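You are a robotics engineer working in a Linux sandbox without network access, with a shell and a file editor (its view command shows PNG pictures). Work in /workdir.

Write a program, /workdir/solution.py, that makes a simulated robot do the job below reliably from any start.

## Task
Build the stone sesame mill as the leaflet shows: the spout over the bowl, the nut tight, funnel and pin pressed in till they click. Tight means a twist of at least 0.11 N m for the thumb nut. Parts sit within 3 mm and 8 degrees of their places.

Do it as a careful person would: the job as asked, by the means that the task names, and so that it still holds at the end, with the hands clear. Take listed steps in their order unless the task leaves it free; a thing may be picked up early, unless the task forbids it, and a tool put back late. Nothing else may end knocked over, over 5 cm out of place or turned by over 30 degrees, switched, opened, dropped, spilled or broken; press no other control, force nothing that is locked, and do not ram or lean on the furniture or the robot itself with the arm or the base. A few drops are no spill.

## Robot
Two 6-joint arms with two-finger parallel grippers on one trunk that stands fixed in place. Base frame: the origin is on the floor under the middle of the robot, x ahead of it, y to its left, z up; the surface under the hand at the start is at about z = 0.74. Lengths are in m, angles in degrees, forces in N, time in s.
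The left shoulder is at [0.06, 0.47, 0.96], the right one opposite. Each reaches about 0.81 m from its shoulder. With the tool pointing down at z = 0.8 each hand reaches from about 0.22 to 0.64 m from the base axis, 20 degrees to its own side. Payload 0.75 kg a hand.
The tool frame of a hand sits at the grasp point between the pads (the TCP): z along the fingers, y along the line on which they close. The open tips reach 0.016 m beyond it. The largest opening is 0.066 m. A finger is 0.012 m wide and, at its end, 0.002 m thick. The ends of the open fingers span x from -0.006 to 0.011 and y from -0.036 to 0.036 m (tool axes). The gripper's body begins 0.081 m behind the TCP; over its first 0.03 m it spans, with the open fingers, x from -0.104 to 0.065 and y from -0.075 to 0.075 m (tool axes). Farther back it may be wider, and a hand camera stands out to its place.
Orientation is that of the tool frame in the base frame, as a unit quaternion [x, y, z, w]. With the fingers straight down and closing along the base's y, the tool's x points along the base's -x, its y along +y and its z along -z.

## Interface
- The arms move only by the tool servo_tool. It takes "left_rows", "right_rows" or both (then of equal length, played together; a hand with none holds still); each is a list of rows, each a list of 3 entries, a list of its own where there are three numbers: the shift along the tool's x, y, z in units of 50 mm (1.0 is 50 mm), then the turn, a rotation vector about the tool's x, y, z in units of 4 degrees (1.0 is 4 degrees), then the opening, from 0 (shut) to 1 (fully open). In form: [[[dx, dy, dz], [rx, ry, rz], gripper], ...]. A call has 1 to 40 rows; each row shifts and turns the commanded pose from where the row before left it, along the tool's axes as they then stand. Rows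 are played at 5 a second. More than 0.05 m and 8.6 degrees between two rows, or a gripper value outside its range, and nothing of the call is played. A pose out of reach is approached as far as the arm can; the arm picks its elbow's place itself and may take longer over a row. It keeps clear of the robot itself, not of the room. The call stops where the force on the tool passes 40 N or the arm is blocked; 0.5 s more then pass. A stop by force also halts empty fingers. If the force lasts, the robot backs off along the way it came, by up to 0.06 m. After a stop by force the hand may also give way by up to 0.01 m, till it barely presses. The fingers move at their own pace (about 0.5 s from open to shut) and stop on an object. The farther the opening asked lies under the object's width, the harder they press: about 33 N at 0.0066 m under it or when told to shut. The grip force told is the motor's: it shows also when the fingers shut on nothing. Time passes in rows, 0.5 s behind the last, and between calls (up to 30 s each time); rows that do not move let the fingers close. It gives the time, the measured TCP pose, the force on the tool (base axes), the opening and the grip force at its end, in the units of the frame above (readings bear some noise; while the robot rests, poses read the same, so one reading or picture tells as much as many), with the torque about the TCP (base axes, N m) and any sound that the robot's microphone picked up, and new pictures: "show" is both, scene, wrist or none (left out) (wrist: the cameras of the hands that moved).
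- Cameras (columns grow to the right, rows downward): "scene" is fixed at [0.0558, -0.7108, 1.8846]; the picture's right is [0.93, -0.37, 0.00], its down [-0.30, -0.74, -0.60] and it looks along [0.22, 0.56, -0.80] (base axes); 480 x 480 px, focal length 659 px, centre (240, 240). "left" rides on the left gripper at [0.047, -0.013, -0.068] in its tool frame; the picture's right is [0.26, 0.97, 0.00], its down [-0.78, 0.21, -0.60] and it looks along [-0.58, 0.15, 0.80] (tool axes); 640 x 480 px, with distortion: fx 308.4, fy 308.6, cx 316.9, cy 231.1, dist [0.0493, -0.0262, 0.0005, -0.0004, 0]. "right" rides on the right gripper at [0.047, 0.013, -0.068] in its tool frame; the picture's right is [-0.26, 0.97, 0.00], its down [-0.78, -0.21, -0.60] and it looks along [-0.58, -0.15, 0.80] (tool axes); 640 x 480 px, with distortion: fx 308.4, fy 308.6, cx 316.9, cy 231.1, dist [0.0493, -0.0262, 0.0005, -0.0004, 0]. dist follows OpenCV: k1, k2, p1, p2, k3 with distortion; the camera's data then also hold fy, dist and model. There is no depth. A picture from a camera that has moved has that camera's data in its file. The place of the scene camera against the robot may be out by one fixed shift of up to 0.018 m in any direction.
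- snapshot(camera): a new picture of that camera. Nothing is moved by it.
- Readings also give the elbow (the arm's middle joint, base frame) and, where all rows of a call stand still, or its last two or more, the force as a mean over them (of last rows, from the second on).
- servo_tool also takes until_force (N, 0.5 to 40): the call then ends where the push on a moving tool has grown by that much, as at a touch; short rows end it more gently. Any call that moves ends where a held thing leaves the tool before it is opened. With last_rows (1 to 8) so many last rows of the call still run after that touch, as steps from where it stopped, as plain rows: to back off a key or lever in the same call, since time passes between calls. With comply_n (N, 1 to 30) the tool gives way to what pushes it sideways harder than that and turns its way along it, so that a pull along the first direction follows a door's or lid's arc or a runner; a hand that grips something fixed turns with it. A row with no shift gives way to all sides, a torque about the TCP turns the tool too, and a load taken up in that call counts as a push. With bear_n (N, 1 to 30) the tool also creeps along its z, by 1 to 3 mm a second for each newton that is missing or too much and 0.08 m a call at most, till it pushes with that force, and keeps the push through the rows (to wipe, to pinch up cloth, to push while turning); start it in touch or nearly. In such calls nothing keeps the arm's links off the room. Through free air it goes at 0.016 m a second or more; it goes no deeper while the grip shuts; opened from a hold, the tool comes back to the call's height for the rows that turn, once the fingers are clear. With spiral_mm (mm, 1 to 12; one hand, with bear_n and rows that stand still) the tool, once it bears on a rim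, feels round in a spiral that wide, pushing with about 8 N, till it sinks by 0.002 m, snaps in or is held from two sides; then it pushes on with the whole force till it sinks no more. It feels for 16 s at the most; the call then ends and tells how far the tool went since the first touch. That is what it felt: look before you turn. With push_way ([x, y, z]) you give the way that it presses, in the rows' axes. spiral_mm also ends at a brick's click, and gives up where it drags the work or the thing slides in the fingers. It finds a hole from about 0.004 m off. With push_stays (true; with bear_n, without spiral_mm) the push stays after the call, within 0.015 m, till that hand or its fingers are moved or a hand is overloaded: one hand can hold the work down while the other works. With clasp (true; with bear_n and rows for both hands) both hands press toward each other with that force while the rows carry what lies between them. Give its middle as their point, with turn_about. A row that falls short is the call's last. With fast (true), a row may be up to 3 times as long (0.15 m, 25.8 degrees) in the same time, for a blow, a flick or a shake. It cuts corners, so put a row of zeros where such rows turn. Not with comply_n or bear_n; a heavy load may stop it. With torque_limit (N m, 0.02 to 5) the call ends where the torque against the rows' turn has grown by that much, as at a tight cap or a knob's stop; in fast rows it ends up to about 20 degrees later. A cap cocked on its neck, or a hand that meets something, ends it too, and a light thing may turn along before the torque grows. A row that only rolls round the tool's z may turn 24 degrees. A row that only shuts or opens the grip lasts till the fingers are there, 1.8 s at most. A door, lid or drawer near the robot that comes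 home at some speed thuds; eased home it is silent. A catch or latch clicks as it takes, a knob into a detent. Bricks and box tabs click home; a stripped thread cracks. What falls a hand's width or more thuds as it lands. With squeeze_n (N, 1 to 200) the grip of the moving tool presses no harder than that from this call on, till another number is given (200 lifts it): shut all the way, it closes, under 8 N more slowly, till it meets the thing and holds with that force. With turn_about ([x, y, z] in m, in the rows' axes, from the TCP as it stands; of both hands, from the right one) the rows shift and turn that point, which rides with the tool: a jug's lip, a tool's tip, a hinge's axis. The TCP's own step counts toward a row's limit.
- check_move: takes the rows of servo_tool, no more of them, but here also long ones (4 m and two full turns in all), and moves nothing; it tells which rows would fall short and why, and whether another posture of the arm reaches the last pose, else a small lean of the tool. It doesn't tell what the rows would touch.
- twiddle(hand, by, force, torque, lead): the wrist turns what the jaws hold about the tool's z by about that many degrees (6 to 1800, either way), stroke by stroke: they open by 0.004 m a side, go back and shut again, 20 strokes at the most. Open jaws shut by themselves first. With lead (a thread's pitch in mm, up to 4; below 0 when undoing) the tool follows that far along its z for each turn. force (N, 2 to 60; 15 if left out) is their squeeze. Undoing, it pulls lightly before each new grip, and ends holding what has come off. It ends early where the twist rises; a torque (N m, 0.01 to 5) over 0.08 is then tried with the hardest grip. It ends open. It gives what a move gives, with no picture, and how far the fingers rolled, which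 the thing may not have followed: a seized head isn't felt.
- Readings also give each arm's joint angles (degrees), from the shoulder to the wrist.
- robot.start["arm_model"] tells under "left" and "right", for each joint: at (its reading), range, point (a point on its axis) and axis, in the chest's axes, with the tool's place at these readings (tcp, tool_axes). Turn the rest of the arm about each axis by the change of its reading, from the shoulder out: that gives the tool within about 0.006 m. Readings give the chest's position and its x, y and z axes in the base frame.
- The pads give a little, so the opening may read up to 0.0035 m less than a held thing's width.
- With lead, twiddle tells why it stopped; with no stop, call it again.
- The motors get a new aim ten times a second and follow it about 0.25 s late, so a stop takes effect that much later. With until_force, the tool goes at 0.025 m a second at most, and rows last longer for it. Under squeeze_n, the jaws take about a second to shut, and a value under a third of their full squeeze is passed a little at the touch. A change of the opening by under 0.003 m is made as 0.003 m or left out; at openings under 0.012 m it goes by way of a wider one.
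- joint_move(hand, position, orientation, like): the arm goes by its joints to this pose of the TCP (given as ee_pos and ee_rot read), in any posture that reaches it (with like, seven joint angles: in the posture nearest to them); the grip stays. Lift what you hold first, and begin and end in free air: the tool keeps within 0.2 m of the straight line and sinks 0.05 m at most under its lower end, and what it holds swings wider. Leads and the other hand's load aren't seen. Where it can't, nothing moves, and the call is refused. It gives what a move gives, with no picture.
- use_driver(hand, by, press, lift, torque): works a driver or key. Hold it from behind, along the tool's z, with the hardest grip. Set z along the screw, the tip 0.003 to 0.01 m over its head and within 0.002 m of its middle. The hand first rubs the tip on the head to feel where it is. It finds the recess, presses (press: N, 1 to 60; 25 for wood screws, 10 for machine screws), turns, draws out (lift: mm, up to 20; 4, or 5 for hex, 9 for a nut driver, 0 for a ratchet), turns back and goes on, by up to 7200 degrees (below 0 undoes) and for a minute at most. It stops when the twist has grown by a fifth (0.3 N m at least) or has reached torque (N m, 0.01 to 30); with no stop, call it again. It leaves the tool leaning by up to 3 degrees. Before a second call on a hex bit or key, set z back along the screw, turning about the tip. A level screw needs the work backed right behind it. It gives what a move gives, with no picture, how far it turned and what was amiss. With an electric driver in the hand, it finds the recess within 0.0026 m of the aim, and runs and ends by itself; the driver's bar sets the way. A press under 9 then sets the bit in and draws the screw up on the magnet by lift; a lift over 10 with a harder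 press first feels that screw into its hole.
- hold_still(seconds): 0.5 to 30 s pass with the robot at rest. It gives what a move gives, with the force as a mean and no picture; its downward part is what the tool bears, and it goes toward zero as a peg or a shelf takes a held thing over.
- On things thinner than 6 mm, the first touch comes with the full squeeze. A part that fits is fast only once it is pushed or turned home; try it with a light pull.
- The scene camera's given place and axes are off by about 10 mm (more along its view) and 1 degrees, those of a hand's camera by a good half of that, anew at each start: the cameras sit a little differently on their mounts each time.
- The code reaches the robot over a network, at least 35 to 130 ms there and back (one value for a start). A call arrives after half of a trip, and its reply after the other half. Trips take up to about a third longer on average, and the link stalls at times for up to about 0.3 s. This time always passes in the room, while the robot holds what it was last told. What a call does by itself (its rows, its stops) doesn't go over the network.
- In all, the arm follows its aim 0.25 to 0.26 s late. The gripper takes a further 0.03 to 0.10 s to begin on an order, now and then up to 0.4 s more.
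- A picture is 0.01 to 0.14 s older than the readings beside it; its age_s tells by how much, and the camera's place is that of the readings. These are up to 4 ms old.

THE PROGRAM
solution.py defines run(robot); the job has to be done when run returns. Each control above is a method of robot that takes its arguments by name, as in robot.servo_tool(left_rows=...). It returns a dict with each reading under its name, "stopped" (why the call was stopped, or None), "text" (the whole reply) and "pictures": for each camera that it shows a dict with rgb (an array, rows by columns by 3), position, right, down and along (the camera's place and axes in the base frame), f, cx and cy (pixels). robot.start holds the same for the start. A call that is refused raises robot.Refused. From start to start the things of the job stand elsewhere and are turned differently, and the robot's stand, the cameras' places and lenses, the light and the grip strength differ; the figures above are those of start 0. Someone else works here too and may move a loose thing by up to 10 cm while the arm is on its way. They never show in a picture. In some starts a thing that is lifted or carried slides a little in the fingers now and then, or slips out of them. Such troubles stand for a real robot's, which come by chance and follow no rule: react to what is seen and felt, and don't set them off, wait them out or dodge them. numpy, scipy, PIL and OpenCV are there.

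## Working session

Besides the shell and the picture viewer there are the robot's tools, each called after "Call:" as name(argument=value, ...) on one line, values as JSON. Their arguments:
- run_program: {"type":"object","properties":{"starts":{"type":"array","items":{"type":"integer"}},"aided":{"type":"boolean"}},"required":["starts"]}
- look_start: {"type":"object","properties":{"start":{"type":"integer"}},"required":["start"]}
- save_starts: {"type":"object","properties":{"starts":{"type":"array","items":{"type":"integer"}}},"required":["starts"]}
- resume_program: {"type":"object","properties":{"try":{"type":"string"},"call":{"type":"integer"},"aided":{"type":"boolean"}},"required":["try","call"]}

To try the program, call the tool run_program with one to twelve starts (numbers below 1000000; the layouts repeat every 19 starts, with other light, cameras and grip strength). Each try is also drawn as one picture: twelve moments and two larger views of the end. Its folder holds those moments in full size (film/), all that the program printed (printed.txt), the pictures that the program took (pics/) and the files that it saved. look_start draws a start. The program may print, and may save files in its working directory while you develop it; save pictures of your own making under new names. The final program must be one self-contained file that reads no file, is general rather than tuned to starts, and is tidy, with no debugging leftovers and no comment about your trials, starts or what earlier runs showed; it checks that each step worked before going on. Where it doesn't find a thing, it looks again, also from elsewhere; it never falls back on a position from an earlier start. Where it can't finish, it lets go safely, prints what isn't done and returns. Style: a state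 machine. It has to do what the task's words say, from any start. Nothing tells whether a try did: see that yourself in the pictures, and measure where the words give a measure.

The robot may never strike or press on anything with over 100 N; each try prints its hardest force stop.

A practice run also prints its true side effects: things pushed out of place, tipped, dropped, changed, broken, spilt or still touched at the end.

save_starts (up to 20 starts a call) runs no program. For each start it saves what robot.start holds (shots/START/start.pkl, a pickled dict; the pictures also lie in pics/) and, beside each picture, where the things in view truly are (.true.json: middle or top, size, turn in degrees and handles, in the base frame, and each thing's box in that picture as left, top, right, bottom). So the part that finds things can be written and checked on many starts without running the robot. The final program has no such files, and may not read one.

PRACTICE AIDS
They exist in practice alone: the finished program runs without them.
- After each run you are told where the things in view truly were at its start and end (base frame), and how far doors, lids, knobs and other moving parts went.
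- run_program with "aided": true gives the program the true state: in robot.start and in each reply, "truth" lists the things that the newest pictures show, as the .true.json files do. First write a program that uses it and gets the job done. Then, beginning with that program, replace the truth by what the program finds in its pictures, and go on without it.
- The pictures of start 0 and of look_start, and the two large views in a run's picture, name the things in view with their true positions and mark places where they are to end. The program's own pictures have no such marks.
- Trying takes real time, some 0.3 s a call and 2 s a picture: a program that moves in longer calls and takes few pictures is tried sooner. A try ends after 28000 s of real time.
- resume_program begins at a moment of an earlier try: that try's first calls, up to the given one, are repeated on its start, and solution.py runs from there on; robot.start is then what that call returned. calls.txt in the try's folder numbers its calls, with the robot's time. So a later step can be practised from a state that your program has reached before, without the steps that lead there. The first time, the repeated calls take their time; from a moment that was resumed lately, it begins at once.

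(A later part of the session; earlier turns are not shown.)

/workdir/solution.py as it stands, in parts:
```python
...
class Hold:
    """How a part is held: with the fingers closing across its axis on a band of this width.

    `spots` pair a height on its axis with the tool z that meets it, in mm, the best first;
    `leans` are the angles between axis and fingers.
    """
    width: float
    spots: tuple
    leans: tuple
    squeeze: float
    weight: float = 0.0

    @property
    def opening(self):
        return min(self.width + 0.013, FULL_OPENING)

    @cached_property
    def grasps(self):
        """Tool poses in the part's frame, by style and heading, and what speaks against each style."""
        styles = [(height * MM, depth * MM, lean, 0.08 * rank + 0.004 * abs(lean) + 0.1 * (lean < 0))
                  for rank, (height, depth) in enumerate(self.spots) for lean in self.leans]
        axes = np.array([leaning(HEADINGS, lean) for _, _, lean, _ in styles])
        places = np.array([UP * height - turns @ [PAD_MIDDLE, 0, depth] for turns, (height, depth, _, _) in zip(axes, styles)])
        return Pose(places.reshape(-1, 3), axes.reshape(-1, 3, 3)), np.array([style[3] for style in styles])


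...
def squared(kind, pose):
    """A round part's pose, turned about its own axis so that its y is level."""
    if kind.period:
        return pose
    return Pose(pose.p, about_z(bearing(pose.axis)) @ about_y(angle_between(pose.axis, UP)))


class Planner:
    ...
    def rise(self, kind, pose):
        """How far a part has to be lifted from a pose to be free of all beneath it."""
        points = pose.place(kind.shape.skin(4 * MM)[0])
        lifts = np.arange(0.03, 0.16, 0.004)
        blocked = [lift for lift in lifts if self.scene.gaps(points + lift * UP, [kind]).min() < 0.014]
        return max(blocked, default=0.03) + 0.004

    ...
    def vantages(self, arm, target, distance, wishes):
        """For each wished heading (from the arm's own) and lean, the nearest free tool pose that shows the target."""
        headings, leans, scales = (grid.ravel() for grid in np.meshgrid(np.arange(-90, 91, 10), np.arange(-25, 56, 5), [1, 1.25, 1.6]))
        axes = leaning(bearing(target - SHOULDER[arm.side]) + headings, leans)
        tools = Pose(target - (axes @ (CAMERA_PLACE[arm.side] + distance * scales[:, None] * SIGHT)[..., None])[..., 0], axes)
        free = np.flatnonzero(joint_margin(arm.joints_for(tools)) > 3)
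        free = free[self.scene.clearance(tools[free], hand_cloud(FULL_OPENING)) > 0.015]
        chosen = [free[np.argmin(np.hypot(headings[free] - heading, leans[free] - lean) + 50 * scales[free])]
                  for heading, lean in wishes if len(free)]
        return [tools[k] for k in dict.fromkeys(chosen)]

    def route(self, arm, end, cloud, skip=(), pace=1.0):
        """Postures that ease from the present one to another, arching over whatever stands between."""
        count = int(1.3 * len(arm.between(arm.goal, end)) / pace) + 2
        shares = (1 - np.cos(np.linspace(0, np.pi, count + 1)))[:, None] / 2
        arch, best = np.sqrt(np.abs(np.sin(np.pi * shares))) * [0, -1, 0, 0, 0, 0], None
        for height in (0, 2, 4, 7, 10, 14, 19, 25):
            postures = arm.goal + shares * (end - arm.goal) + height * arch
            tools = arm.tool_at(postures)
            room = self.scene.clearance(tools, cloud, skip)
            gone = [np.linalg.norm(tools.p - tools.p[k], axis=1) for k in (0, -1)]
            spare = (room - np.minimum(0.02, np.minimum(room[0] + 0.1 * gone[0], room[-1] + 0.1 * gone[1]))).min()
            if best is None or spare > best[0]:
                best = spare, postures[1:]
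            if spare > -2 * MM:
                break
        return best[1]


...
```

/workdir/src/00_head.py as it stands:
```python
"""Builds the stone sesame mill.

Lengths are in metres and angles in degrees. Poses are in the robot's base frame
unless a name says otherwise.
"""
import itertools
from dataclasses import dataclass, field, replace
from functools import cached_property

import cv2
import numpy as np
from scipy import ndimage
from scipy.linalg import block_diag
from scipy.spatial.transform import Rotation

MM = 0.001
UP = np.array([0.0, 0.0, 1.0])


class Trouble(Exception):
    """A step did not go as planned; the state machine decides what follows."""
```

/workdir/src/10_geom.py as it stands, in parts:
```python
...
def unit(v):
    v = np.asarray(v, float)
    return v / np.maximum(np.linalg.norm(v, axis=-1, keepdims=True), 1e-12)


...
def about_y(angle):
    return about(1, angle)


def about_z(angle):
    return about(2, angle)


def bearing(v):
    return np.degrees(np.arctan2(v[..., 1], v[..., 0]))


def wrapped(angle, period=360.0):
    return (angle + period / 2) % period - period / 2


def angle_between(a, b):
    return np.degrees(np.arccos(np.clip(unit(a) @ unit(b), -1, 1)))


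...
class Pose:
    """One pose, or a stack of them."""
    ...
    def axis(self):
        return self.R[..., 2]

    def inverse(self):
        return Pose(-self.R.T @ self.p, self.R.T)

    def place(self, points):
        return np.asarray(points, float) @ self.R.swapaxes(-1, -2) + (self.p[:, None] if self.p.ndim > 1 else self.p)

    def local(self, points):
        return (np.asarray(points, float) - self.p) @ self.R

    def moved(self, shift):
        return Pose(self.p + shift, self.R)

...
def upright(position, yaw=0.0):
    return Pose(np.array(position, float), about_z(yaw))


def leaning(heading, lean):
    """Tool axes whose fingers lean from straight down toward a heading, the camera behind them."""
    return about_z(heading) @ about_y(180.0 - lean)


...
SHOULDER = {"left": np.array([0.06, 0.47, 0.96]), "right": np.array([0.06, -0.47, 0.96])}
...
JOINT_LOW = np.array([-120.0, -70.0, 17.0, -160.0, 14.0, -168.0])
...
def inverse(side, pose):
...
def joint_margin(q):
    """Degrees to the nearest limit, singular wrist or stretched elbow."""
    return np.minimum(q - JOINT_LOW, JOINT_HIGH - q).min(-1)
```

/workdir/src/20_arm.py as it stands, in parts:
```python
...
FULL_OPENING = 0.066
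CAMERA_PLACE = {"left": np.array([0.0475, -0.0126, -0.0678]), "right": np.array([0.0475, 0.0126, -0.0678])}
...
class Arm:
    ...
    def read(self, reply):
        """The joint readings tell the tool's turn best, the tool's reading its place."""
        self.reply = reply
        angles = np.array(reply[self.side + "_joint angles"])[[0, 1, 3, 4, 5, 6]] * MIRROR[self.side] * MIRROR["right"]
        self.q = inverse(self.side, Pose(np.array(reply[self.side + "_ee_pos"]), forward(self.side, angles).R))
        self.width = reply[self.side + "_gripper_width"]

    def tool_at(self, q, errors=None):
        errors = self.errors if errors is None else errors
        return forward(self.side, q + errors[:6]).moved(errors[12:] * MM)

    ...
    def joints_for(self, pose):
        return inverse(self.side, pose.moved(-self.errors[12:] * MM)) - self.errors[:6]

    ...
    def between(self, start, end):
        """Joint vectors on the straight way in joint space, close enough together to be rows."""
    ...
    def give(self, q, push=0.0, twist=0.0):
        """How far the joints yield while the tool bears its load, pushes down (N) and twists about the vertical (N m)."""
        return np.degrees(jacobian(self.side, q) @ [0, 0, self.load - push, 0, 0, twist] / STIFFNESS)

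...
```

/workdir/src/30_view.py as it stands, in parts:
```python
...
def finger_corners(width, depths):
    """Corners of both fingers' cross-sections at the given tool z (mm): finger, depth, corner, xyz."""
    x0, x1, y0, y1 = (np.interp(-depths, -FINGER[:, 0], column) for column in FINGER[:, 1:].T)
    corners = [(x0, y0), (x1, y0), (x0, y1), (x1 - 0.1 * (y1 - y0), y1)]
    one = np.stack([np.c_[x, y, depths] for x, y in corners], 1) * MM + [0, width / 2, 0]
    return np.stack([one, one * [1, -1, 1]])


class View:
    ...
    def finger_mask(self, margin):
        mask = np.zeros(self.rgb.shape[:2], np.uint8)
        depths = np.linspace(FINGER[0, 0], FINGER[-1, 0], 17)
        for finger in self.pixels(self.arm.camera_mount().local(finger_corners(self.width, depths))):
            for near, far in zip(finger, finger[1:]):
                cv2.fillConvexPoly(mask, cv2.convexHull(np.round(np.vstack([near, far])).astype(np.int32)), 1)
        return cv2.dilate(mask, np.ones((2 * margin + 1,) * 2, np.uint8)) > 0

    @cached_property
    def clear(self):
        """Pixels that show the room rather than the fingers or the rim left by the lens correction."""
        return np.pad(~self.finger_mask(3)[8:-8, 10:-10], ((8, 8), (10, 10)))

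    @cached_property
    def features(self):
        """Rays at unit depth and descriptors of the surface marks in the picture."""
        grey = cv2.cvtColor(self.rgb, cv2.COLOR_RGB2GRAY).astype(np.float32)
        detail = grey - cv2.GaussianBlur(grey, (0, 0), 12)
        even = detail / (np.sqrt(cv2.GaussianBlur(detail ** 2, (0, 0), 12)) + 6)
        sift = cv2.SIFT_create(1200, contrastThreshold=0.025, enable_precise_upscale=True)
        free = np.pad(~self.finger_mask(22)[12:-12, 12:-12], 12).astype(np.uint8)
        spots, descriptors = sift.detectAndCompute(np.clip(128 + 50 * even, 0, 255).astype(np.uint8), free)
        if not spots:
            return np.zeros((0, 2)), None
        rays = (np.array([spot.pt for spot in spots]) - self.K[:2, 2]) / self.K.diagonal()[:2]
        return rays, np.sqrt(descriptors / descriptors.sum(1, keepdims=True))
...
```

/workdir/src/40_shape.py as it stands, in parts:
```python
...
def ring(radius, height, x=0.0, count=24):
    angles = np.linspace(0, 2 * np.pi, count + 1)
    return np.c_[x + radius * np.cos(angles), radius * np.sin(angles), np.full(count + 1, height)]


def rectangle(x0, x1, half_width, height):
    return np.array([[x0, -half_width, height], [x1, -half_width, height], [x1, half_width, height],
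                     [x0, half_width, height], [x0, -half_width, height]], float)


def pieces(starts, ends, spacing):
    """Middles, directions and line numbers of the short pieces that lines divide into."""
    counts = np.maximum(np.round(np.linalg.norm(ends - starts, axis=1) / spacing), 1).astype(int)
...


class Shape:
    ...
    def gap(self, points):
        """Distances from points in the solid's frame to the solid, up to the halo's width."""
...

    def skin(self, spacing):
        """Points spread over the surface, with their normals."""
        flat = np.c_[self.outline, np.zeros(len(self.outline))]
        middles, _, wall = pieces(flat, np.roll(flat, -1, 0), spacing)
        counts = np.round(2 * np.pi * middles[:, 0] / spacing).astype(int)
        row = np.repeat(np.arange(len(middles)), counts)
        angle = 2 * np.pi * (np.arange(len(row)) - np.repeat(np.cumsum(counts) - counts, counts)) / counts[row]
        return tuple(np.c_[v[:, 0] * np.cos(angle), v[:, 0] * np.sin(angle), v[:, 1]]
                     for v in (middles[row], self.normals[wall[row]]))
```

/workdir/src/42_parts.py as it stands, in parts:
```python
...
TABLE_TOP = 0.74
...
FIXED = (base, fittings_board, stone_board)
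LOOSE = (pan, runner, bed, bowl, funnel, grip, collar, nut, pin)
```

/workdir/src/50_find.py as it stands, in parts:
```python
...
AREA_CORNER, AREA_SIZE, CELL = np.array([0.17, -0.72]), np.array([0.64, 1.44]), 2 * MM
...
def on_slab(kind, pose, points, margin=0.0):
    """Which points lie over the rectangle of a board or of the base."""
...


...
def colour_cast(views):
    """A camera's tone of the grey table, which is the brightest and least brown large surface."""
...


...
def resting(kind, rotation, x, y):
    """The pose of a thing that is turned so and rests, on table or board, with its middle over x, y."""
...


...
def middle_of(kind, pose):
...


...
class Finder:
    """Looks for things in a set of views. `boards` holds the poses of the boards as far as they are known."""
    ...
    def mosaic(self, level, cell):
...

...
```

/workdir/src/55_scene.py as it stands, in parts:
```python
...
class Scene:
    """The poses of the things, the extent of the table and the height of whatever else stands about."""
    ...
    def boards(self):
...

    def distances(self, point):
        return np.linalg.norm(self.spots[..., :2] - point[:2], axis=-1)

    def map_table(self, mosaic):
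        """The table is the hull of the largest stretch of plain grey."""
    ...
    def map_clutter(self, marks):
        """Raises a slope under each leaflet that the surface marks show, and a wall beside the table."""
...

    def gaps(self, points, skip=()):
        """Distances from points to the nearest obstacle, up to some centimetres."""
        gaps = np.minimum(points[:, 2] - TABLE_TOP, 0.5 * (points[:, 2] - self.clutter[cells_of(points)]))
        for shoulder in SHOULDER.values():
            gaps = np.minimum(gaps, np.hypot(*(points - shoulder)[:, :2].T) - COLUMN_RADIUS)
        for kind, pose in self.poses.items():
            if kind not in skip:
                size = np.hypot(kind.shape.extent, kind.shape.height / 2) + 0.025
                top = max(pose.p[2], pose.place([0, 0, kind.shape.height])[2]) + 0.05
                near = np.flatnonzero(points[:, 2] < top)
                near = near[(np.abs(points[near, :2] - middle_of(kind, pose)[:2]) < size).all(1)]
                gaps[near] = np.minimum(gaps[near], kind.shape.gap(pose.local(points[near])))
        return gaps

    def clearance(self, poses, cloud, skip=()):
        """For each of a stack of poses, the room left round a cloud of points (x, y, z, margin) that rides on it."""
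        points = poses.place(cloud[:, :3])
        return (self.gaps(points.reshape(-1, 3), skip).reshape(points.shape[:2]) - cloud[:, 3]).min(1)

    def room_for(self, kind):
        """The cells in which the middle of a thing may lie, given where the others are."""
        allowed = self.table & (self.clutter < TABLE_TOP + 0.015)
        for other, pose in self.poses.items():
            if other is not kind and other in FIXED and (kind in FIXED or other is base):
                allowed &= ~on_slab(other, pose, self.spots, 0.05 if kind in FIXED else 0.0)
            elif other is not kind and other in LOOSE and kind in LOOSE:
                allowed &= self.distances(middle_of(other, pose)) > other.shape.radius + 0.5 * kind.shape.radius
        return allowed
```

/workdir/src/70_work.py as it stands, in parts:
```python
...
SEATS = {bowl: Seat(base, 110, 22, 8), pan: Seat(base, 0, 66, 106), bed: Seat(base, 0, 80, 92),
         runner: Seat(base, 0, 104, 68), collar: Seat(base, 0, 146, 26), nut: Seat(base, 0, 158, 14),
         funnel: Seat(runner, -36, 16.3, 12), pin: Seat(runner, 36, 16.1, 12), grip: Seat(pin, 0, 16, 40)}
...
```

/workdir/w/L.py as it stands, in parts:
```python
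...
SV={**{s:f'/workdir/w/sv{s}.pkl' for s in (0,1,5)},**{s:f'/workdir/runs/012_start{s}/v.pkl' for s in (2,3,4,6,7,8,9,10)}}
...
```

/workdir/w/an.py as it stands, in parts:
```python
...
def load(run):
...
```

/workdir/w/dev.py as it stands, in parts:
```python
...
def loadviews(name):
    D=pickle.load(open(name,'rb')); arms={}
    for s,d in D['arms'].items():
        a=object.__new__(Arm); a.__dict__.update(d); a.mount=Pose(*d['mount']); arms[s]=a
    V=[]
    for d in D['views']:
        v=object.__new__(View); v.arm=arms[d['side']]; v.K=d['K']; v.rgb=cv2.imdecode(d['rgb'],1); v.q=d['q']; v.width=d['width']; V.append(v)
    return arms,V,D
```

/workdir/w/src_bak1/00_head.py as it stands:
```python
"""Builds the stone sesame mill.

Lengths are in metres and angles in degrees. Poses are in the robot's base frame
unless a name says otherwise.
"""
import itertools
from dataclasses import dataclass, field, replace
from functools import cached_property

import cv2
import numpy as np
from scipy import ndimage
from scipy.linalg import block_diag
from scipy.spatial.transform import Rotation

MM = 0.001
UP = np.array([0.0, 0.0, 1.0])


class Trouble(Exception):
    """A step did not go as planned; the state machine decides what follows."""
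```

View /workdir/w/t0.png

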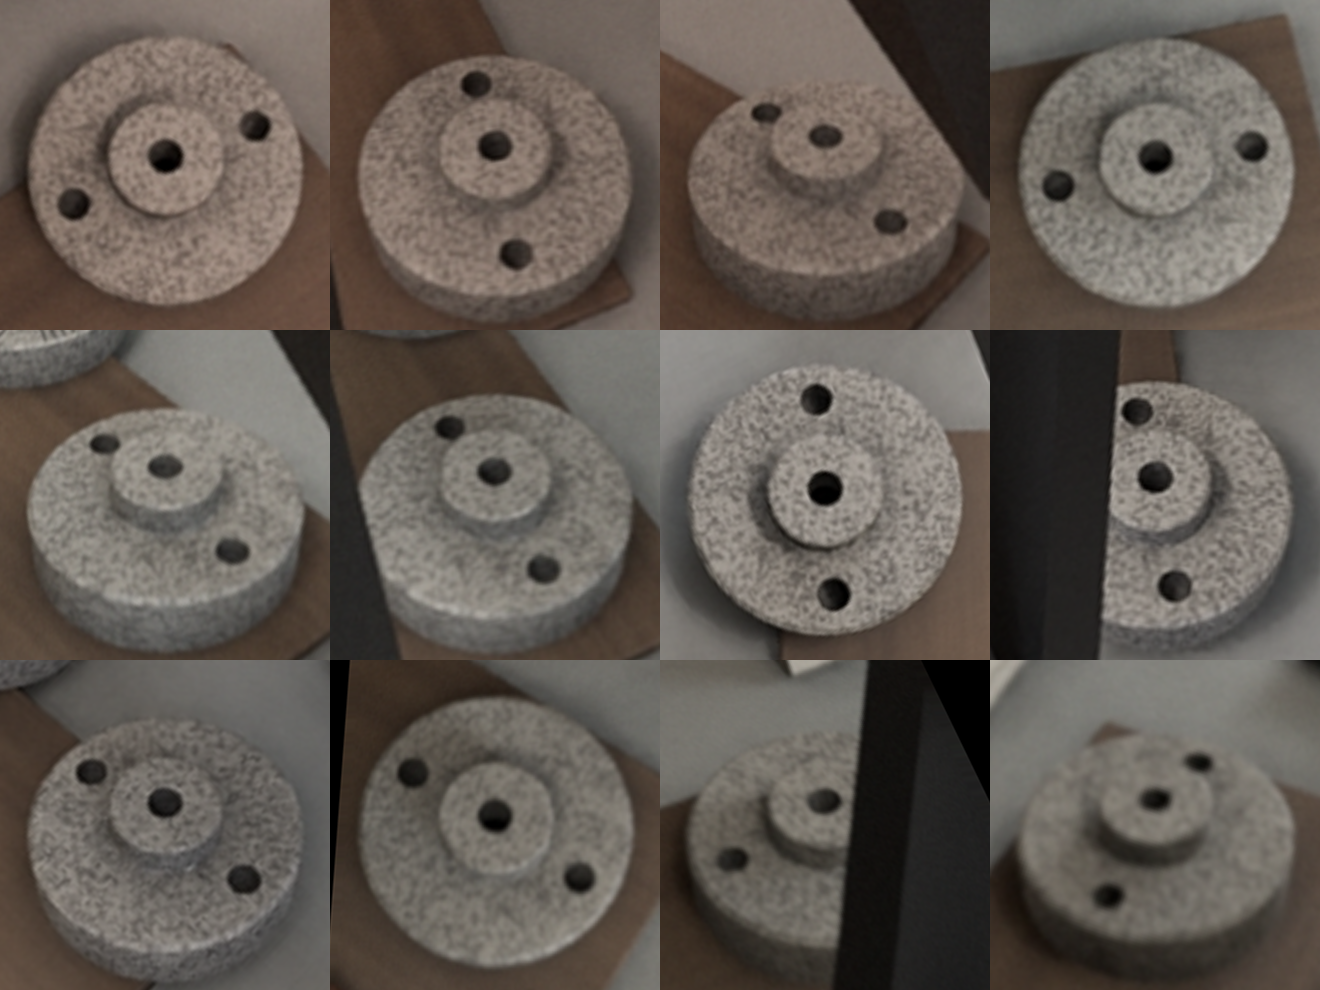

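View /workdir/start0/pics/000_scene.png

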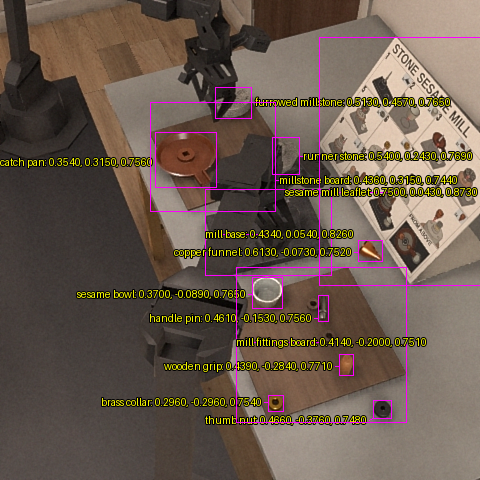

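```bash
cd /workdir && cp -r src w/src_bak2 && python - <<'EOF'
import re
p='src/55_scene.py'; s=open(p).read()
s=s.replace('''    def distances(self, point):''','''    def supposing(self, kind, pose):
        """A copy of the scene with one thing put elsewhere, or left out."""
        other = copy.copy(self)
        other.poses = {k: p for k, p in {**self.poses, kind: pose}.items() if p is not None}
        return other

    def ground(self, points):
        """The height of the table or the board under each point."""
        tops = [np.where(on_slab(kind, pose, points), pose.p[2] + 8 * MM, 0.0) for kind, pose in self.boards.items()]
        return np.max(tops + [np.full(points.shape[:-1], self.level)], 0)

    @property
    def level(self):
        return np.median([self.poses[kind].p[2] for kind in FIXED if kind in self.poses] or [TABLE_TOP])

    def hover(self, kind, pose):
        """How far a part's lowest point is above the ground."""
        points = pose.place(kind.shape.points)
        return (points[:, 2] - self.ground(points)).min()

    def distances(self, point):''')
s=s.replace("def gaps(self, points, skip=()):","def gaps(self, points):").replace("np.minimum(points[:, 2] - TABLE_TOP, 0.5","np.minimum(points[:, 2] - self.level, 0.5")
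old=s[s.index("        for kind, pose in self.poses.items():\n            if kind not in skip:"):s.index("        return gaps\n")]
s=s.replace(old,'''        for kind, pose in self.poses.items():
            size = np.hypot(kind.shape.extent, kind.shape.height / 2) + 0.025
            top = max(pose.p[2], pose.place([0, 0, kind.shape.height])[2]) + 0.05
            near = np.flatnonzero(points[:, 2] < top)
            near = near[(np.abs(points[near, :2] - middle_of(kind, pose)[:2]) < size).all(1)]
            gaps[near] = np.minimum(gaps[near], kind.shape.gap(pose.local(points[near])))
''')
s=s.replace("def clearance(self, poses, cloud, skip=()):","def clearance(self, poses, cloud):").replace("points.reshape(-1, 3), skip)","points.reshape(-1, 3))")
s=s.replace('''                allowed &= self.distances(middle_of(other, pose)) > other.shape.radius + 0.5 * kind.shape.radius
        return allowed
''','''                allowed &= self.distances(middle_of(other, pose)) > other.shape.radius + 0.5 * kind.shape.radius
        return allowed

    def free_spots(self, kind):
        """Places on flat ground with room for a part, the roomiest and handiest first."""
        ground = self.ground(self.spots)
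        taken = self.supposing(kind, None).gaps(np.dstack([self.spots[..., :2], ground + 6 * MM]).reshape(-1, 3)) < 2 * MM
        room = ndimage.distance_transform_edt(np.pad(self.table & ~taken.reshape(ground.shape), 1))[1:-1, 1:-1] * CELL
        step = ndimage.distance_transform_edt(ndimage.morphological_gradient(ground, 3) < 4 * MM) * CELL
        size = max(kind.shape.extent, kind.shape.height / 2)
        merit = np.minimum(room - size, 0.06) - 0.1 * self.distances(self.poses[base].p) - (step < size + 5 * MM)
        spots = []
        while len(spots) < 5 and merit.max() > -0.02:
            spots.append(self.spots[np.unravel_index(merit.argmax(), merit.shape)])
            merit[self.distances(spots[-1]) < 0.08] = -1
        return spots
''')
open(p,'w').write(s)

p='src/40_shape.py'; s=open(p).read()
old=s[s.index("    def skin(self, spacing):"):]
s=s.replace(old,'''    @cached_property
    def points(self):
        """Points spread over the surface."""
        corners, spacing = np.c_[self.outline, np.zeros(len(self.outline))], 2 * MM + self.radius / 15
        circles = np.vstack([corners, pieces(corners, np.roll(corners, -1, 0), spacing)[0]])
        return np.vstack([ring(r, z, count=int(2 * np.pi * r / spacing) + 1) for r, z, _ in circles]
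                         + [rectangle(x - a, x + a, b, z) for x, _, a, b, _, top in self.blocks for z in (0.7 * top, top)])


''')
open(p,'w').write(s)
p='src/00_head.py'; s=open(p).read()
s=s.replace("import itertools\n","import copy\nimport itertools\n").replace("from functools","from enum import Enum, auto\nfrom functools")
open(p,'w').write(s)
EOF
cat > src/60_plan.py <<'EOF'
# ---------------------------------------------------------------- planning grasps and views

HEADINGS = np.arange(0, 360, 10)
PAD_MIDDLE = 3 * MM
SIGHT = unit([-0.42, 0.0, 0.91])


def box_points(x0, x1, half_width, z0, z1):
    axes = [np.linspace(a, b, int(abs(b - a) / 14) + 2) for a, b in ((x0, x1), (-half_width, half_width), (z0, z1))]
    x, y, z = (grid.ravel() for grid in np.meshgrid(*axes))
    return np.c_[x, y, z][(x == x0) | (x == x1) | (np.abs(y) == half_width) | (z == z0)]


# The gripper's rail, its camera, the bracket opposite the camera and the wrist.
BODY = np.vstack([box_points(-20, 20, 76, -70, -97), box_points(20, 67, 28, -66, -90), box_points(-110, -30, 27, -93, -120)]
                 + [ring(45, z, count=10) for z in (-130, -170, -210)]) * MM


def hand_cloud(width):
    """Points on the fingers and the gripper's body, each with the room that it needs."""
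    corners = finger_corners(width, np.array([16.5, 13, 9, 4, -1, -7, -13, -20, -28, -36, -44, -53, -62]))
    corners[..., 1] = np.clip(corners[..., 1], -width / 2 - 0.033, width / 2 + 0.033)
    fingers = np.concatenate([corners, (corners + corners[:, :, [1, 3, 0, 2]]) / 2], 2).reshape(-1, 3)
    return np.vstack([np.c_[fingers, 1 * MM + 0.06 * (16.5 * MM - fingers[:, 2])], np.c_[BODY, np.full(len(BODY), 7 * MM)]])


@dataclass(frozen=True)
class Hold:
    """How a part is held: with the fingers closing across its axis on a band of this width.

    `spots` pair a height on its axis with the tool z that meets it, in mm, the best first;
    `leans` are the angles between axis and fingers; `squeeze` and `weight` are in N.
    """
    width: float
    spots: tuple
    leans: tuple
    squeeze: float
    weight: float = 0.0

    @property
    def opening(self):
        return min(self.width + 0.011, FULL_OPENING)

    @cached_property
    def grasps(self):
        """Tool poses in the part's frame, by style and heading."""
        return Pose(*(np.concatenate(part) for part in zip(*(
            (UP * height * MM - leaning(HEADINGS, lean) @ [PAD_MIDDLE, 0, depth * MM], leaning(HEADINGS, lean))
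            for height, depth in self.spots for lean in self.leans))))

    @cached_property
    def drawbacks(self):
        """What speaks against each style."""
        return np.array([0.1 * rank + 0.004 * abs(lean) + 0.1 * (lean < 0) for rank in range(len(self.spots)) for lean in self.leans])


STEEP = (0, 10, 20, 28, 35, 40, 45, 50, 55, 60, -15, -28)
FLAT = STEEP + (66, 73, -40, -48, -56)
ANY = FLAT + (85, 100, 115, -70, -90, -110)
HOLDS = {
    bowl: Hold(0.058, ((32, 4), (32, 8)), STEEP, 20, 0.6),
    pan: Hold(0.0396, ((11.5, 14), (13, 14)), STEEP, 200, 2.5),
    bed: Hold(0.0302, ((32, 13), (33.5, 13)), STEEP, 200, 5.0),
    runner: Hold(0.040, ((36.5, 12), (38.5, 12)), STEEP, 200, 6.0),
    collar: Hold(0.026, ((8, 13), (9.5, 13)), STEEP, 20),
    nut: Hold(0.030, ((10, 11), (12, 13)), STEEP, 20),
    funnel: Hold(0.033, ((38, 9), (38, 12.5)), ANY, 20),
    pin: Hold(0.010, ((30, 12.5), (40, 12.5), (48, 13.5), (24, 13.5), (6, 13)), ANY, 200),
    grip: Hold(0.0222, ((33, 8), (36, 12)), FLAT, 20),
}


@dataclass
class Move:
    """One carrying of a part: `grasp` is the tool in the part's frame, `held` the part in the tool's once it is taken."""
    worth: float
    arm: Arm
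    grasp: Pose
    goal: Pose
    to_seat: bool = True
    held: Pose = None


def squared(kind, pose):
    """A round part's pose, turned about its own axis so that its y is level."""
    if kind.period:
        return pose
    return Pose(pose.p, about_z(bearing(pose.axis)) @ about_y(angle_between(pose.axis, UP)))


def spins(kind):
    """The turns about its axis that leave a part as it was."""
    return np.arange(0, 360, kind.period or 10)


class Planner:
    def __init__(self, arms, scene):
        self.arms, self.scene = arms, scene

    def rise(self, kind, pose):
        """How far a part has to be lifted from a pose to be free of all beneath it."""
        points, rest = pose.place(kind.shape.points), self.scene.supposing(kind, None)
        blocked = [lift for lift in np.arange(0.03, 0.16, 0.004) if rest.gaps(points + lift * UP).min() < 0.014]
        return max(blocked, default=0.03) + 0.004

    def merits(self, kind, pose, grasps, opening):
        """How well each arm can take or leave a part at a pose with each grasp; below 0 where it can't.

        A stretched elbow mistakes its own friction for force, the more so under load.
        """
        hold, rise, hover = HOLDS[kind], self.rise(kind, pose), self.scene.hover(kind, pose)
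        pose = pose.moved(-hover * UP) if abs(hover) < 4 * MM else pose
        tools, reach = pose @ grasps, []
        for arm in self.arms:
            low, high = arm.joints_for(tools), arm.joints_for(tools.moved(rise * UP))
            ease = np.minimum(np.minimum(joint_margin(low), joint_margin(high)) / 15,
                              (np.minimum(low, high)[:, 2] - JOINT_LOW[2]) / (25 + 5 * hold.weight))
            reach.append(np.where(np.abs(low - high).max(1) < 50, np.minimum(ease, 1), -1))
        reach = np.array(reach)
        room = np.where(reach.max(0) > 0, 2.5 * MM, -1.0)
        there, gone, wide = self.scene.supposing(kind, pose), self.scene.supposing(kind, None), hand_cloud(opening)
        for scene, cloud, lift in ((there, wide[:16], 0.0), (there, wide[::7], 0.0), (there, wide, 0.0), (there, wide, 0.01),
                                   (there, wide, 0.025), (gone, hand_cloud(hold.width)[:-len(BODY)], 0.0)):
            chosen = np.flatnonzero(room > 0)
            if len(chosen):
                room[chosen] = np.minimum(room[chosen], scene.clearance(tools[chosen].moved(lift * UP), cloud))
        return np.where((room > 0) & (reach > 0), 1 + np.sqrt(np.abs(room) / (2.5 * MM)) + np.sqrt(np.abs(reach)), -9)

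    def options(self, kind, pose):
        """The merits of a part's usual grasps, by arm, style and heading."""
        return self.merits(kind, pose, HOLDS[kind].grasps, HOLDS[kind].opening).reshape(2, -1, len(HEADINGS))

    def pair(self, kind, taking, leaving, goal):
        """The best move to a goal, given the options at both ends."""
        leaving = np.stack([np.roll(leaving, -spin // 10, 2) for spin in spins(kind)], -1)
        worth = taking[..., None] + leaving - HOLDS[kind].drawbacks[:, None, None]
        arm, style, heading, k = np.unravel_index(worth.argmax(), worth.shape)
        return Move(worth.max(), self.arms[arm], HOLDS[kind].grasps[style * len(HEADINGS) + heading],
                    goal @ upright([0, 0, 0], spins(kind)[k]))

    def stopovers(self, kind):
        """Poses in which a part can be put down for a while."""
        for x, y, _ in self.scene.free_spots(kind):
            for heading in range(0, kind.period or (360 if kind.tilts[0] else 1), 60):
                pose = resting(kind, about_z(heading) @ about_y(kind.tilts[0]), x, y)
                yield pose.moved(-self.scene.hover(kind, pose) * UP)

    def move(self, kind, seat):
        """The next move of a part: to its seat, or else to a stopover from which that can be done."""
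        taking, leaving = self.options(kind, self.scene.poses[kind]), self.options(kind, seat)
        best = self.pair(kind, taking, leaving, seat)
        for stopover in self.stopovers(kind) if taking.max() > 0 and leaving.max() > 0 else ():
            if best.worth > (3.6 if best.to_seat else 4.2):
                break
            there = self.options(kind, stopover)
            first = self.pair(kind, taking, there, stopover)
            worth = min(first.worth, self.pair(kind, there, leaving, seat).worth - 0.8)
            best = max(best, replace(first, worth=worth, to_seat=False), key=lambda move: move.worth)
        return best if best.worth > 0 else None

    def leaving(self, kind, move, goal):
        """The move changed to end at a goal, for the part as it now lies in the hand, or None."""
        turns = spins(kind)
        grasps = Pose(np.zeros((len(turns), 3)), about_z(turns)) @ move.held.inverse()
        merits = self.merits(kind, goal, grasps, HOLDS[kind].opening)[self.arms.index(move.arm)] - 0.004 * np.abs(wrapped(turns))
        return replace(move, goal=goal @ upright([0, 0, 0], turns[merits.argmax()])) if merits.max() > 0 else None

    def stroke(self, kind):
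        """The arm and the run of tool poses, in the part's frame, that turn it farthest clockwise."""
        pose, grasps, count = self.scene.poses[kind], HOLDS[kind].grasps, len(HEADINGS)
        runs = []
        for arm, options in zip(self.arms, self.options(kind, pose)):
            postures = arm.joints_for(pose @ grasps)
            for style, first in np.argwhere(options > 2.2):
                run = style * count + (first - np.arange(13)) % count
                good = (options.ravel()[run] > 2.2) & (np.abs(np.diff(postures[run], axis=0, prepend=postures[run[:1]])).max(1) < 25)
                run = run[:np.argmin(np.r_[good, False])]
                runs.append((len(run) + 6 * (options.ravel()[run].min() - HOLDS[kind].drawbacks[style]), arm, grasps[run]))
        return max(runs, key=lambda run: run[0])[1:] if runs else None

    def vantages(self, arm, target, distance, wishes):
        """For each wished heading (from the arm's own) and lean, the nearest free tool pose that shows the target."""
        headings, leans, scales = (grid.ravel() for grid in np.meshgrid(np.arange(-90, 91, 10), np.arange(-25, 56, 5), [1, 1.25, 1.6]))
        axes = leaning(bearing(target - SHOULDER[arm.side]) + headings, leans)
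        tools = Pose(target - (axes @ (CAMERA_PLACE[arm.side] + distance * scales[:, None] * SIGHT)[..., None])[..., 0], axes)
        postures = arm.joints_for(tools)
        free = np.flatnonzero((joint_margin(postures) > 3) & (postures[:, 2] > 30))
        free = free[self.scene.clearance(tools[free], hand_cloud(FULL_OPENING)) > 0.018]
        chosen = [free[np.argmin(np.hypot(headings[free] - heading, leans[free] - lean) + 50 * scales[free])]
                  for heading, lean in wishes if len(free)]
        return [tools[k] for k in dict.fromkeys(chosen)]

    def route(self, arm, end, cloud, scene, pace=1.0):
        """Postures that ease from the present one to another, arching over whatever stands between."""
        count = int(1.3 * len(arm.between(arm.goal, end)) / pace) + 2
        shares = (1 - np.cos(np.linspace(0, np.pi, count + 1)))[:, None] / 2
        arch, best = np.sqrt(np.abs(np.sin(np.pi * shares))) * [0, -1, 0, 0, 0, 0], None
        for height in (0, 2, 4, 7, 10, 14, 19, 25):
            postures = arm.goal + shares * (end - arm.goal) + height * arch
            tools = arm.tool_at(postures)
            room = scene.clearance(tools, cloud)
            gone = [np.linalg.norm(tools.p - tools.p[k], axis=1) for k in (0, -1)]
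            spare = (room - np.minimum(0.02, np.minimum(room[0] + 0.1 * gone[0], room[-1] + 0.1 * gone[1]))).min()
            if best is None or spare > best[0]:
                best = spare, postures[1:]
            if spare > -2 * MM:
                break
        return best[1]


EOF
cat > w/pl.py <<'EOF'
exec(open('w/L.py').read())
GT=pickle.load(open('w/gt.pkl','rb'))
for s in map(int,sys.argv[1:]):
    arms,V,D=loadviews(SV[s]); V=V[:18]; arms=[arms['left'],arms['right']]
    for a in arms: a.cast=colour_cast([v for v in V if v.arm is a])
    sc=Scene(); F=Finder(V,{}); sc.map_table(F.mosaic(.74,CELL))
    for k in FIXED+LOOSE:
        sc.poses[k]=squared(k,Pose(*GT[s][next(n for n in GT[s] if globals()[n] is k.shape)]))
    sc.map_clutter(D['points']); P=Planner(arms,sc); t0=time.time(); line=''
    for k,seat in SEATS.items():
        goal=sc.poses[seat.on]@upright([seat.x*MM,0,seat.z*MM]); m=P.move(k,goal)
        if m is None: line+=' | %s NONE(%.1f,%.1f)'%(k.name[:8],P.options(k,sc.poses[k]).max(),P.options(k,goal).max())
        else:
            q=m.arm.joints_for((m.goal@m.grasp).moved(UP*P.rise(k,m.goal)))
            line+=' | %s %.1f%s%s l%.0f b%.0f'%(k.name.split()[-1][:4],m.worth,m.arm.side[0].upper(),'' if m.to_seat else ' VIA',angle_between(m.grasp.axis,-UP),q[2])
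        sc.poses[k]=goal
        if k is nut:
            a,run=P.stroke(k); line+=' stroke %s %d l%.0f b%.0f'%(a.side[0],10*len(run.p)-10,angle_between(run.axis[0],-UP),a.joints_for(goal@run)[:,2].min())
    print(s,'%.0fs'%(time.time()-t0),[round(np.hypot(*(sc.poses[base].p-SHOULDER[x])[:2]),2) for x in SHOULDER],line,flush=True)
EOF
export OMP_NUM_THREADS=1; (python w/pl.py 0 1 2 3 4 5 > w/o1.txt 2>&1 &  python w/pl.py 6 7 8 9 10 > w/o2.txt 2>&1; wait); cat w/o1.txt w/o2.txt
```

```text
0 13s [np.float64(0.59), np.float64(0.66)]  | bowl 5.9R l20 b49 | pan 5.8L l28 b55 | ston 5.7L l28 b59 | ston 5.6L l28 b57 | coll 5.7R l35 b43 | nut 5.8R l35 b42 stroke l 120 l35 b46 | funn 4.3R VIA l85 b92 | pin 4.1R VIA l100 b97 | grip 5.9R l35 b43
1 9s [np.float64(0.7), np.float64(0.62)]  | bowl 6.0R l10 b53 | catch pa NONE(3.0,3.0) | ston 5.1L l50 b44 | ston 5.2L l60 b49 | coll 5.8R l28 b45 | nut 5.8R l28 b44 stroke r 120 l40 b34 | funn 5.6R l60 b58 | pin 5.9R l20 b48 | grip 5.9R l20 b44
2 7s [np.float64(0.62), np.float64(0.71)]  | bowl 5.5R l40 b66 | pan 5.8L l35 b55 | ston 5.5L l28 b44 | ston 5.5L l40 b58 | coll 5.5R l50 b45 | nut 5.8L l28 b47 stroke l 120 l40 b31 | funn 4.9R VIA l100 b48 | pin 5.5R l85 b74 | grip 5.8R l45 b47
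3 8s [np.float64(0.56), np.float64(0.63)]  | bowl 6.0R l0 b54 | pan 5.8L l28 b64 | ston 5.8L l28 b68 | ston 5.7L l28 b68 | coll 5.7R l28 b44 | nut 6.0L l10 b47 stroke l 120 l20 b48 | funn 5.6R l60 b61 | pin 5.5R l85 b85 | grip 5.9R l20 b43
4 9s [np.float64(0.55), np.float64(0.69)]  | bowl 5.9R l20 b51 | pan 5.8L l28 b73 | ston 5.8L l28 b71 | ston 5.8L l28 b70 | coll 6.0L l10 b44 | nut 5.7R l45 b42 stroke l 120 l10 b46 | funn 5.5R l60 b37 | pin 5.4R l85 b78 | grip 5.8R l40 b48
5 7s [np.float64(0.59), np.float64(0.73)]  | bowl 5.9R l35 b58 | pan 5.8L l35 b62 | ston 5.7L l28 b60 | ston 5.6L l28 b55 | coll 5.7L l28 b56 | nut 5.5R l50 b34 stroke l 120 l35 b46 | funn 5.8L l50 b50 | pin 5.3R l90 b67 | grip 5.8R l50 b46
6 6s [np.float64(0.63), np.float64(0.62)]  | bowl 5.7R l40 b48 | pan 5.7L l35 b50 | ston 5.5L l35 b53 | ston 5.4L l60 b67 | coll 5.8R l28 b44 | nut 5.8R l28 b43 stroke r 120 l40 b35 | funn 5.6R l100 b84 | pin 5.2R l73 b57 | grip 5.6R l35 b36
7 6s [np.float64(0.55), np.float64(0.7)]  | bowl 5.9R l20 b47 | pan 5.8L l28 b61 | ston 5.8L l28 b69 | ston 5.8L l28 b70 | coll 5.5R l50 b44 | nut 5.7R l50 b43 stroke l 120 l10 b46 | funn 5.0R l60 b20 | pin 5.6R l85 b72 | grip 5.8R l40 b42
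8 8s [np.float64(0.67), np.float64(0.61)]  | bowl 6.0R l0 b44 | pan 5.5L l40 b47 | ston 5.3L l40 b45 | ston 5.3L l60 b61 | coll 5.8R l20 b40 | nut 5.8R l28 b43 stroke r 120 l35 b35 | funn 5.6R l60 b47 | pin 5.3R l90 b91 | grip 5.9R l20 b42
9 7s [np.float64(0.57), np.float64(0.65)]  | bowl 6.0R l10 b47 | pan 5.8L l28 b62 | ston 5.8L l28 b66 | ston 5.7L l28 b65 | coll 5.6R l35 b45 | nut 5.8R l35 b44 stroke l 120 l28 b49 | funn 5.6R l60 b43 | pin 5.5R l85 b86 | grip 5.9R l28 b43
10 9s [np.float64(0.59), np.float64(0.61)]  | bowl 6.0L l0 b59 | pan 5.8L l28 b59 | ston 5.7L l28 b57 | ston 5.6L l28 b56 | coll 5.8R l20 b39 | nut 5.8R l28 b43 stroke l 120 l35 b41 | funn 5.6R l60 b47 | pin 5.6R l85 b74 | grip 5.9R l20 b42
```

```bash
cd /workdir && python - <<'EOF'
p='src/55_scene.py'; s=open(p).read()
old=s[s.index("        size = max(kind.shape.extent"):s.index("        spots = []")]
s=s.replace(old,'''        size = max(kind.shape.radius, kind.shape.height / 2)
        foot = size if kind.tilts[0] else kind.shape.outline[1, 0]
        merit = np.minimum(room - size, 0.06) - 0.1 * self.distances(self.poses[base].p) - (step < foot + 5 * MM)
''').replace("merit.max() > -0.02","merit.max() > -0.025")
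open(p,'w').write(s)
p='src/60_plan.py'; s=open(p).read()
s=s.replace('''                yield pose.moved(-self.scene.hover(kind, pose) * UP)
''','''                pose = pose.moved(-self.scene.hover(kind, pose) * UP)
                if self.scene.supposing(kind, None).gaps(pose.moved(0.01 * UP).place(kind.shape.points)).min() > 7 * MM:
                    yield pose
''')
s=s.replace("((30, 12.5), (40, 12.5), (48, 13.5), (24, 13.5), (6, 13)), ANY, 200)","((30, 12.5), (34, 14.5), (44, 13.5), (24, 13.5), (6, 13)), ANY, 200, pressed=True)")
s=s.replace("((38, 9), (38, 12.5)), ANY, 20)","((38, 9), (38, 12.5)), ANY, 20, pressed=True)")
s=s.replace("    weight: float = 0.0\n","    weight: float = 0.0\n    pressed: bool = False\n")
s=s.replace('''            reach.append(np.where(np.abs(low - high).max(1) < 50, np.minimum(ease, 1), -1))
''','''            ease = np.where(np.abs(low - high).max(1) < 50, np.minimum(ease, 1), -1)
            if hold.pressed and hover > 0.05:
                ease[ease > 0] /= [1 + np.sum((arm.give(q, push=20) / 7) ** 2) for q in low[ease > 0]]
            reach.append(ease)
''')
open(p,'w').write(s)
EOF
export OMP_NUM_THREADS=1; (python w/pl.py 0 1 2 3 4 5 > w/o1.txt 2>&1 &  python w/pl.py 6 7 8 9 10 > w/o2.txt 2>&1; wait); cat w/o1.txt w/o2.txt | sed 's/np.float64//g' | cut -d'|' -f1,3,8,9
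```

```text
Traceback (most recent call last):
  File "/workdir/w/pl.py", line 11, in <module>
    goal=sc.poses[seat.on]@upright([seat.x*MM,0,seat.z*MM]); m=P.move(k,goal)
                                                               ~~~~~~^^^^^^^^
  File "/workdir/src/60_plan.py", line 156, in move
    taking, leaving = self.options(kind, self.scene.poses[kind]), self.options(kind, seat)
                                                                  ~~~~~~~~~~~~^^^^^^^^^^^^
  File "/workdir/src/60_plan.py", line 135, in options
    return self.merits(kind, pose, HOLDS[kind].grasps, HOLDS[kind].opening).reshape(2, -1, len(HEADINGS))
           ~~~~~~~~~~~^^^^^^^^^^^^^^^^^^^^^^^^^^^^^^^^^^^^^^^^^^^^^^^^^^^^^
  File "/workdir/src/60_plan.py", line 121, in merits
    ease[ease > 0] /= [1 + np.sum((arm.give(q, push=20) / 7) ** 2) for q in low[ease > 0]]
                                   ~~~~~~~~^^^^^^^^^^^^
  File "/workdir/src/20_arm.py", line 88, in give
    return np.degrees(jacobian(self.side, q) @ [0, 0, self.load - push, 0, 0, twist] / STIFFNESS)
                                                      ^^^^^^^^^
AttributeError: 'Arm' object has no attribute 'load'
Traceback (most recent call last):
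  File "/workdir/w/pl.py", line 11, in <module>
    goal=sc.poses[seat.on]@upright([seat.x*MM,0,seat.z*MM]); m=P.move(k,goal)
                                                               ~~~~~~^^^^^^^^
  File "/workdir/src/60_plan.py", line 156, in move
    taking, leaving = self.options(kind, self.scene.poses[kind]), self.options(kind, seat)
                                                                  ~~~~~~~~~~~~^^^^^^^^^^^^
  File "/workdir/src/60_plan.py", line 135, in options
    return self.merits(kind, pose, HOLDS[kind].grasps, HOLDS[kind].opening).reshape(2, -1, len(HEADINGS))
           ~~~~~~~~~~~^^^^^^^^^^^^^^^^^^^^^^^^^^^^^^^^^^^^^^^^^^^^^^^^^^^^^
  File "/workdir/src/60_plan.py", line 121, in merits
    ease[ease > 0] /= [1 + np.sum((arm.give(q, push=20) / 7) ** 2) for q in low[ease > 0]]
                                   ~~~~~~~~^^^^^^^^^^^^
  File "/workdir/src/20_arm.py", line 88, in give
    return np.degrees(jacobian(self.side, q) @ [0, 0, self.load - push, 0, 0, twist] / STIFFNESS)
                                                      ^^^^^^^^^
AttributeError: 'Arm' object has no attribute 'load'
```

```bash
cd /workdir && sed -i "s/a=object.__new__(Arm); a.__dict__.update(d); a.mount=Pose(\*d\['mount'\]); arms\[s\]=a/a=object.__new__(Arm); a.load=0; a.__dict__.update(d); a.mount=Pose(*d['mount']); arms[s]=a/" w/dev.py && export OMP_NUM_THREADS=1; (python w/pl.py 0 1 2 3 4 5 > w/o1.txt 2>&1 &  python w/pl.py 6 7 8 9 10 > w/o2.txt 2>&1; wait); cat w/o1.txt w/o2.txt | sed 's/np.float64//g' | cut -d'|' -f1,3,8,9
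```

```text
0 16s [(0.59), (0.66)]  | pan 5.8L l28 b55 | funn 4.2R VIA l85 b92 | pin 4.1R VIA l100 b97 
1 10s [(0.7), (0.62)]  | pan 4.5L VIA l0 b84 | funn 5.1R l60 b58 | pin 5.8R l20 b48 
2 9s [(0.62), (0.71)]  | pan 5.8L l35 b55 | funn 4.5R VIA l100 b48 | pin 5.1R l85 b75 
3 9s [(0.56), (0.63)]  | pan 5.8L l28 b64 | funn 5.1R l60 b61 | pin 5.2R l73 b98 
4 9s [(0.55), (0.69)]  | pan 5.8L l28 b73 | funn 5.1R l60 b37 | pin 5.1R l85 b81 
5 8s [(0.59), (0.73)]  | pan 5.8L l35 b62 | funn 5.3L l50 b76 | pin 4.9R l90 b68 
6 8s [(0.63), (0.62)]  | pan 5.7L l35 b50 | funn 5.1R l100 b84 | pin 4.9R l85 b59 
7 9s [(0.55), (0.7)]  | pan 5.8L l28 b61 | funn 4.8R l60 b20 | pin 5.2R l66 b66 
8 9s [(0.67), (0.61)]  | pan 5.5L l40 b47 | funn 5.0R l60 b47 | pin 5.2R l73 b95 
9 9s [(0.57), (0.65)]  | pan 5.8L l28 b62 | funn 5.1R l60 b43 | pin 5.2R l73 b88 
10 8s [(0.59), (0.61)]  | pan 5.8L l28 b59 | funn 5.0R l60 b47 | pin 5.1R l85 b92 
```

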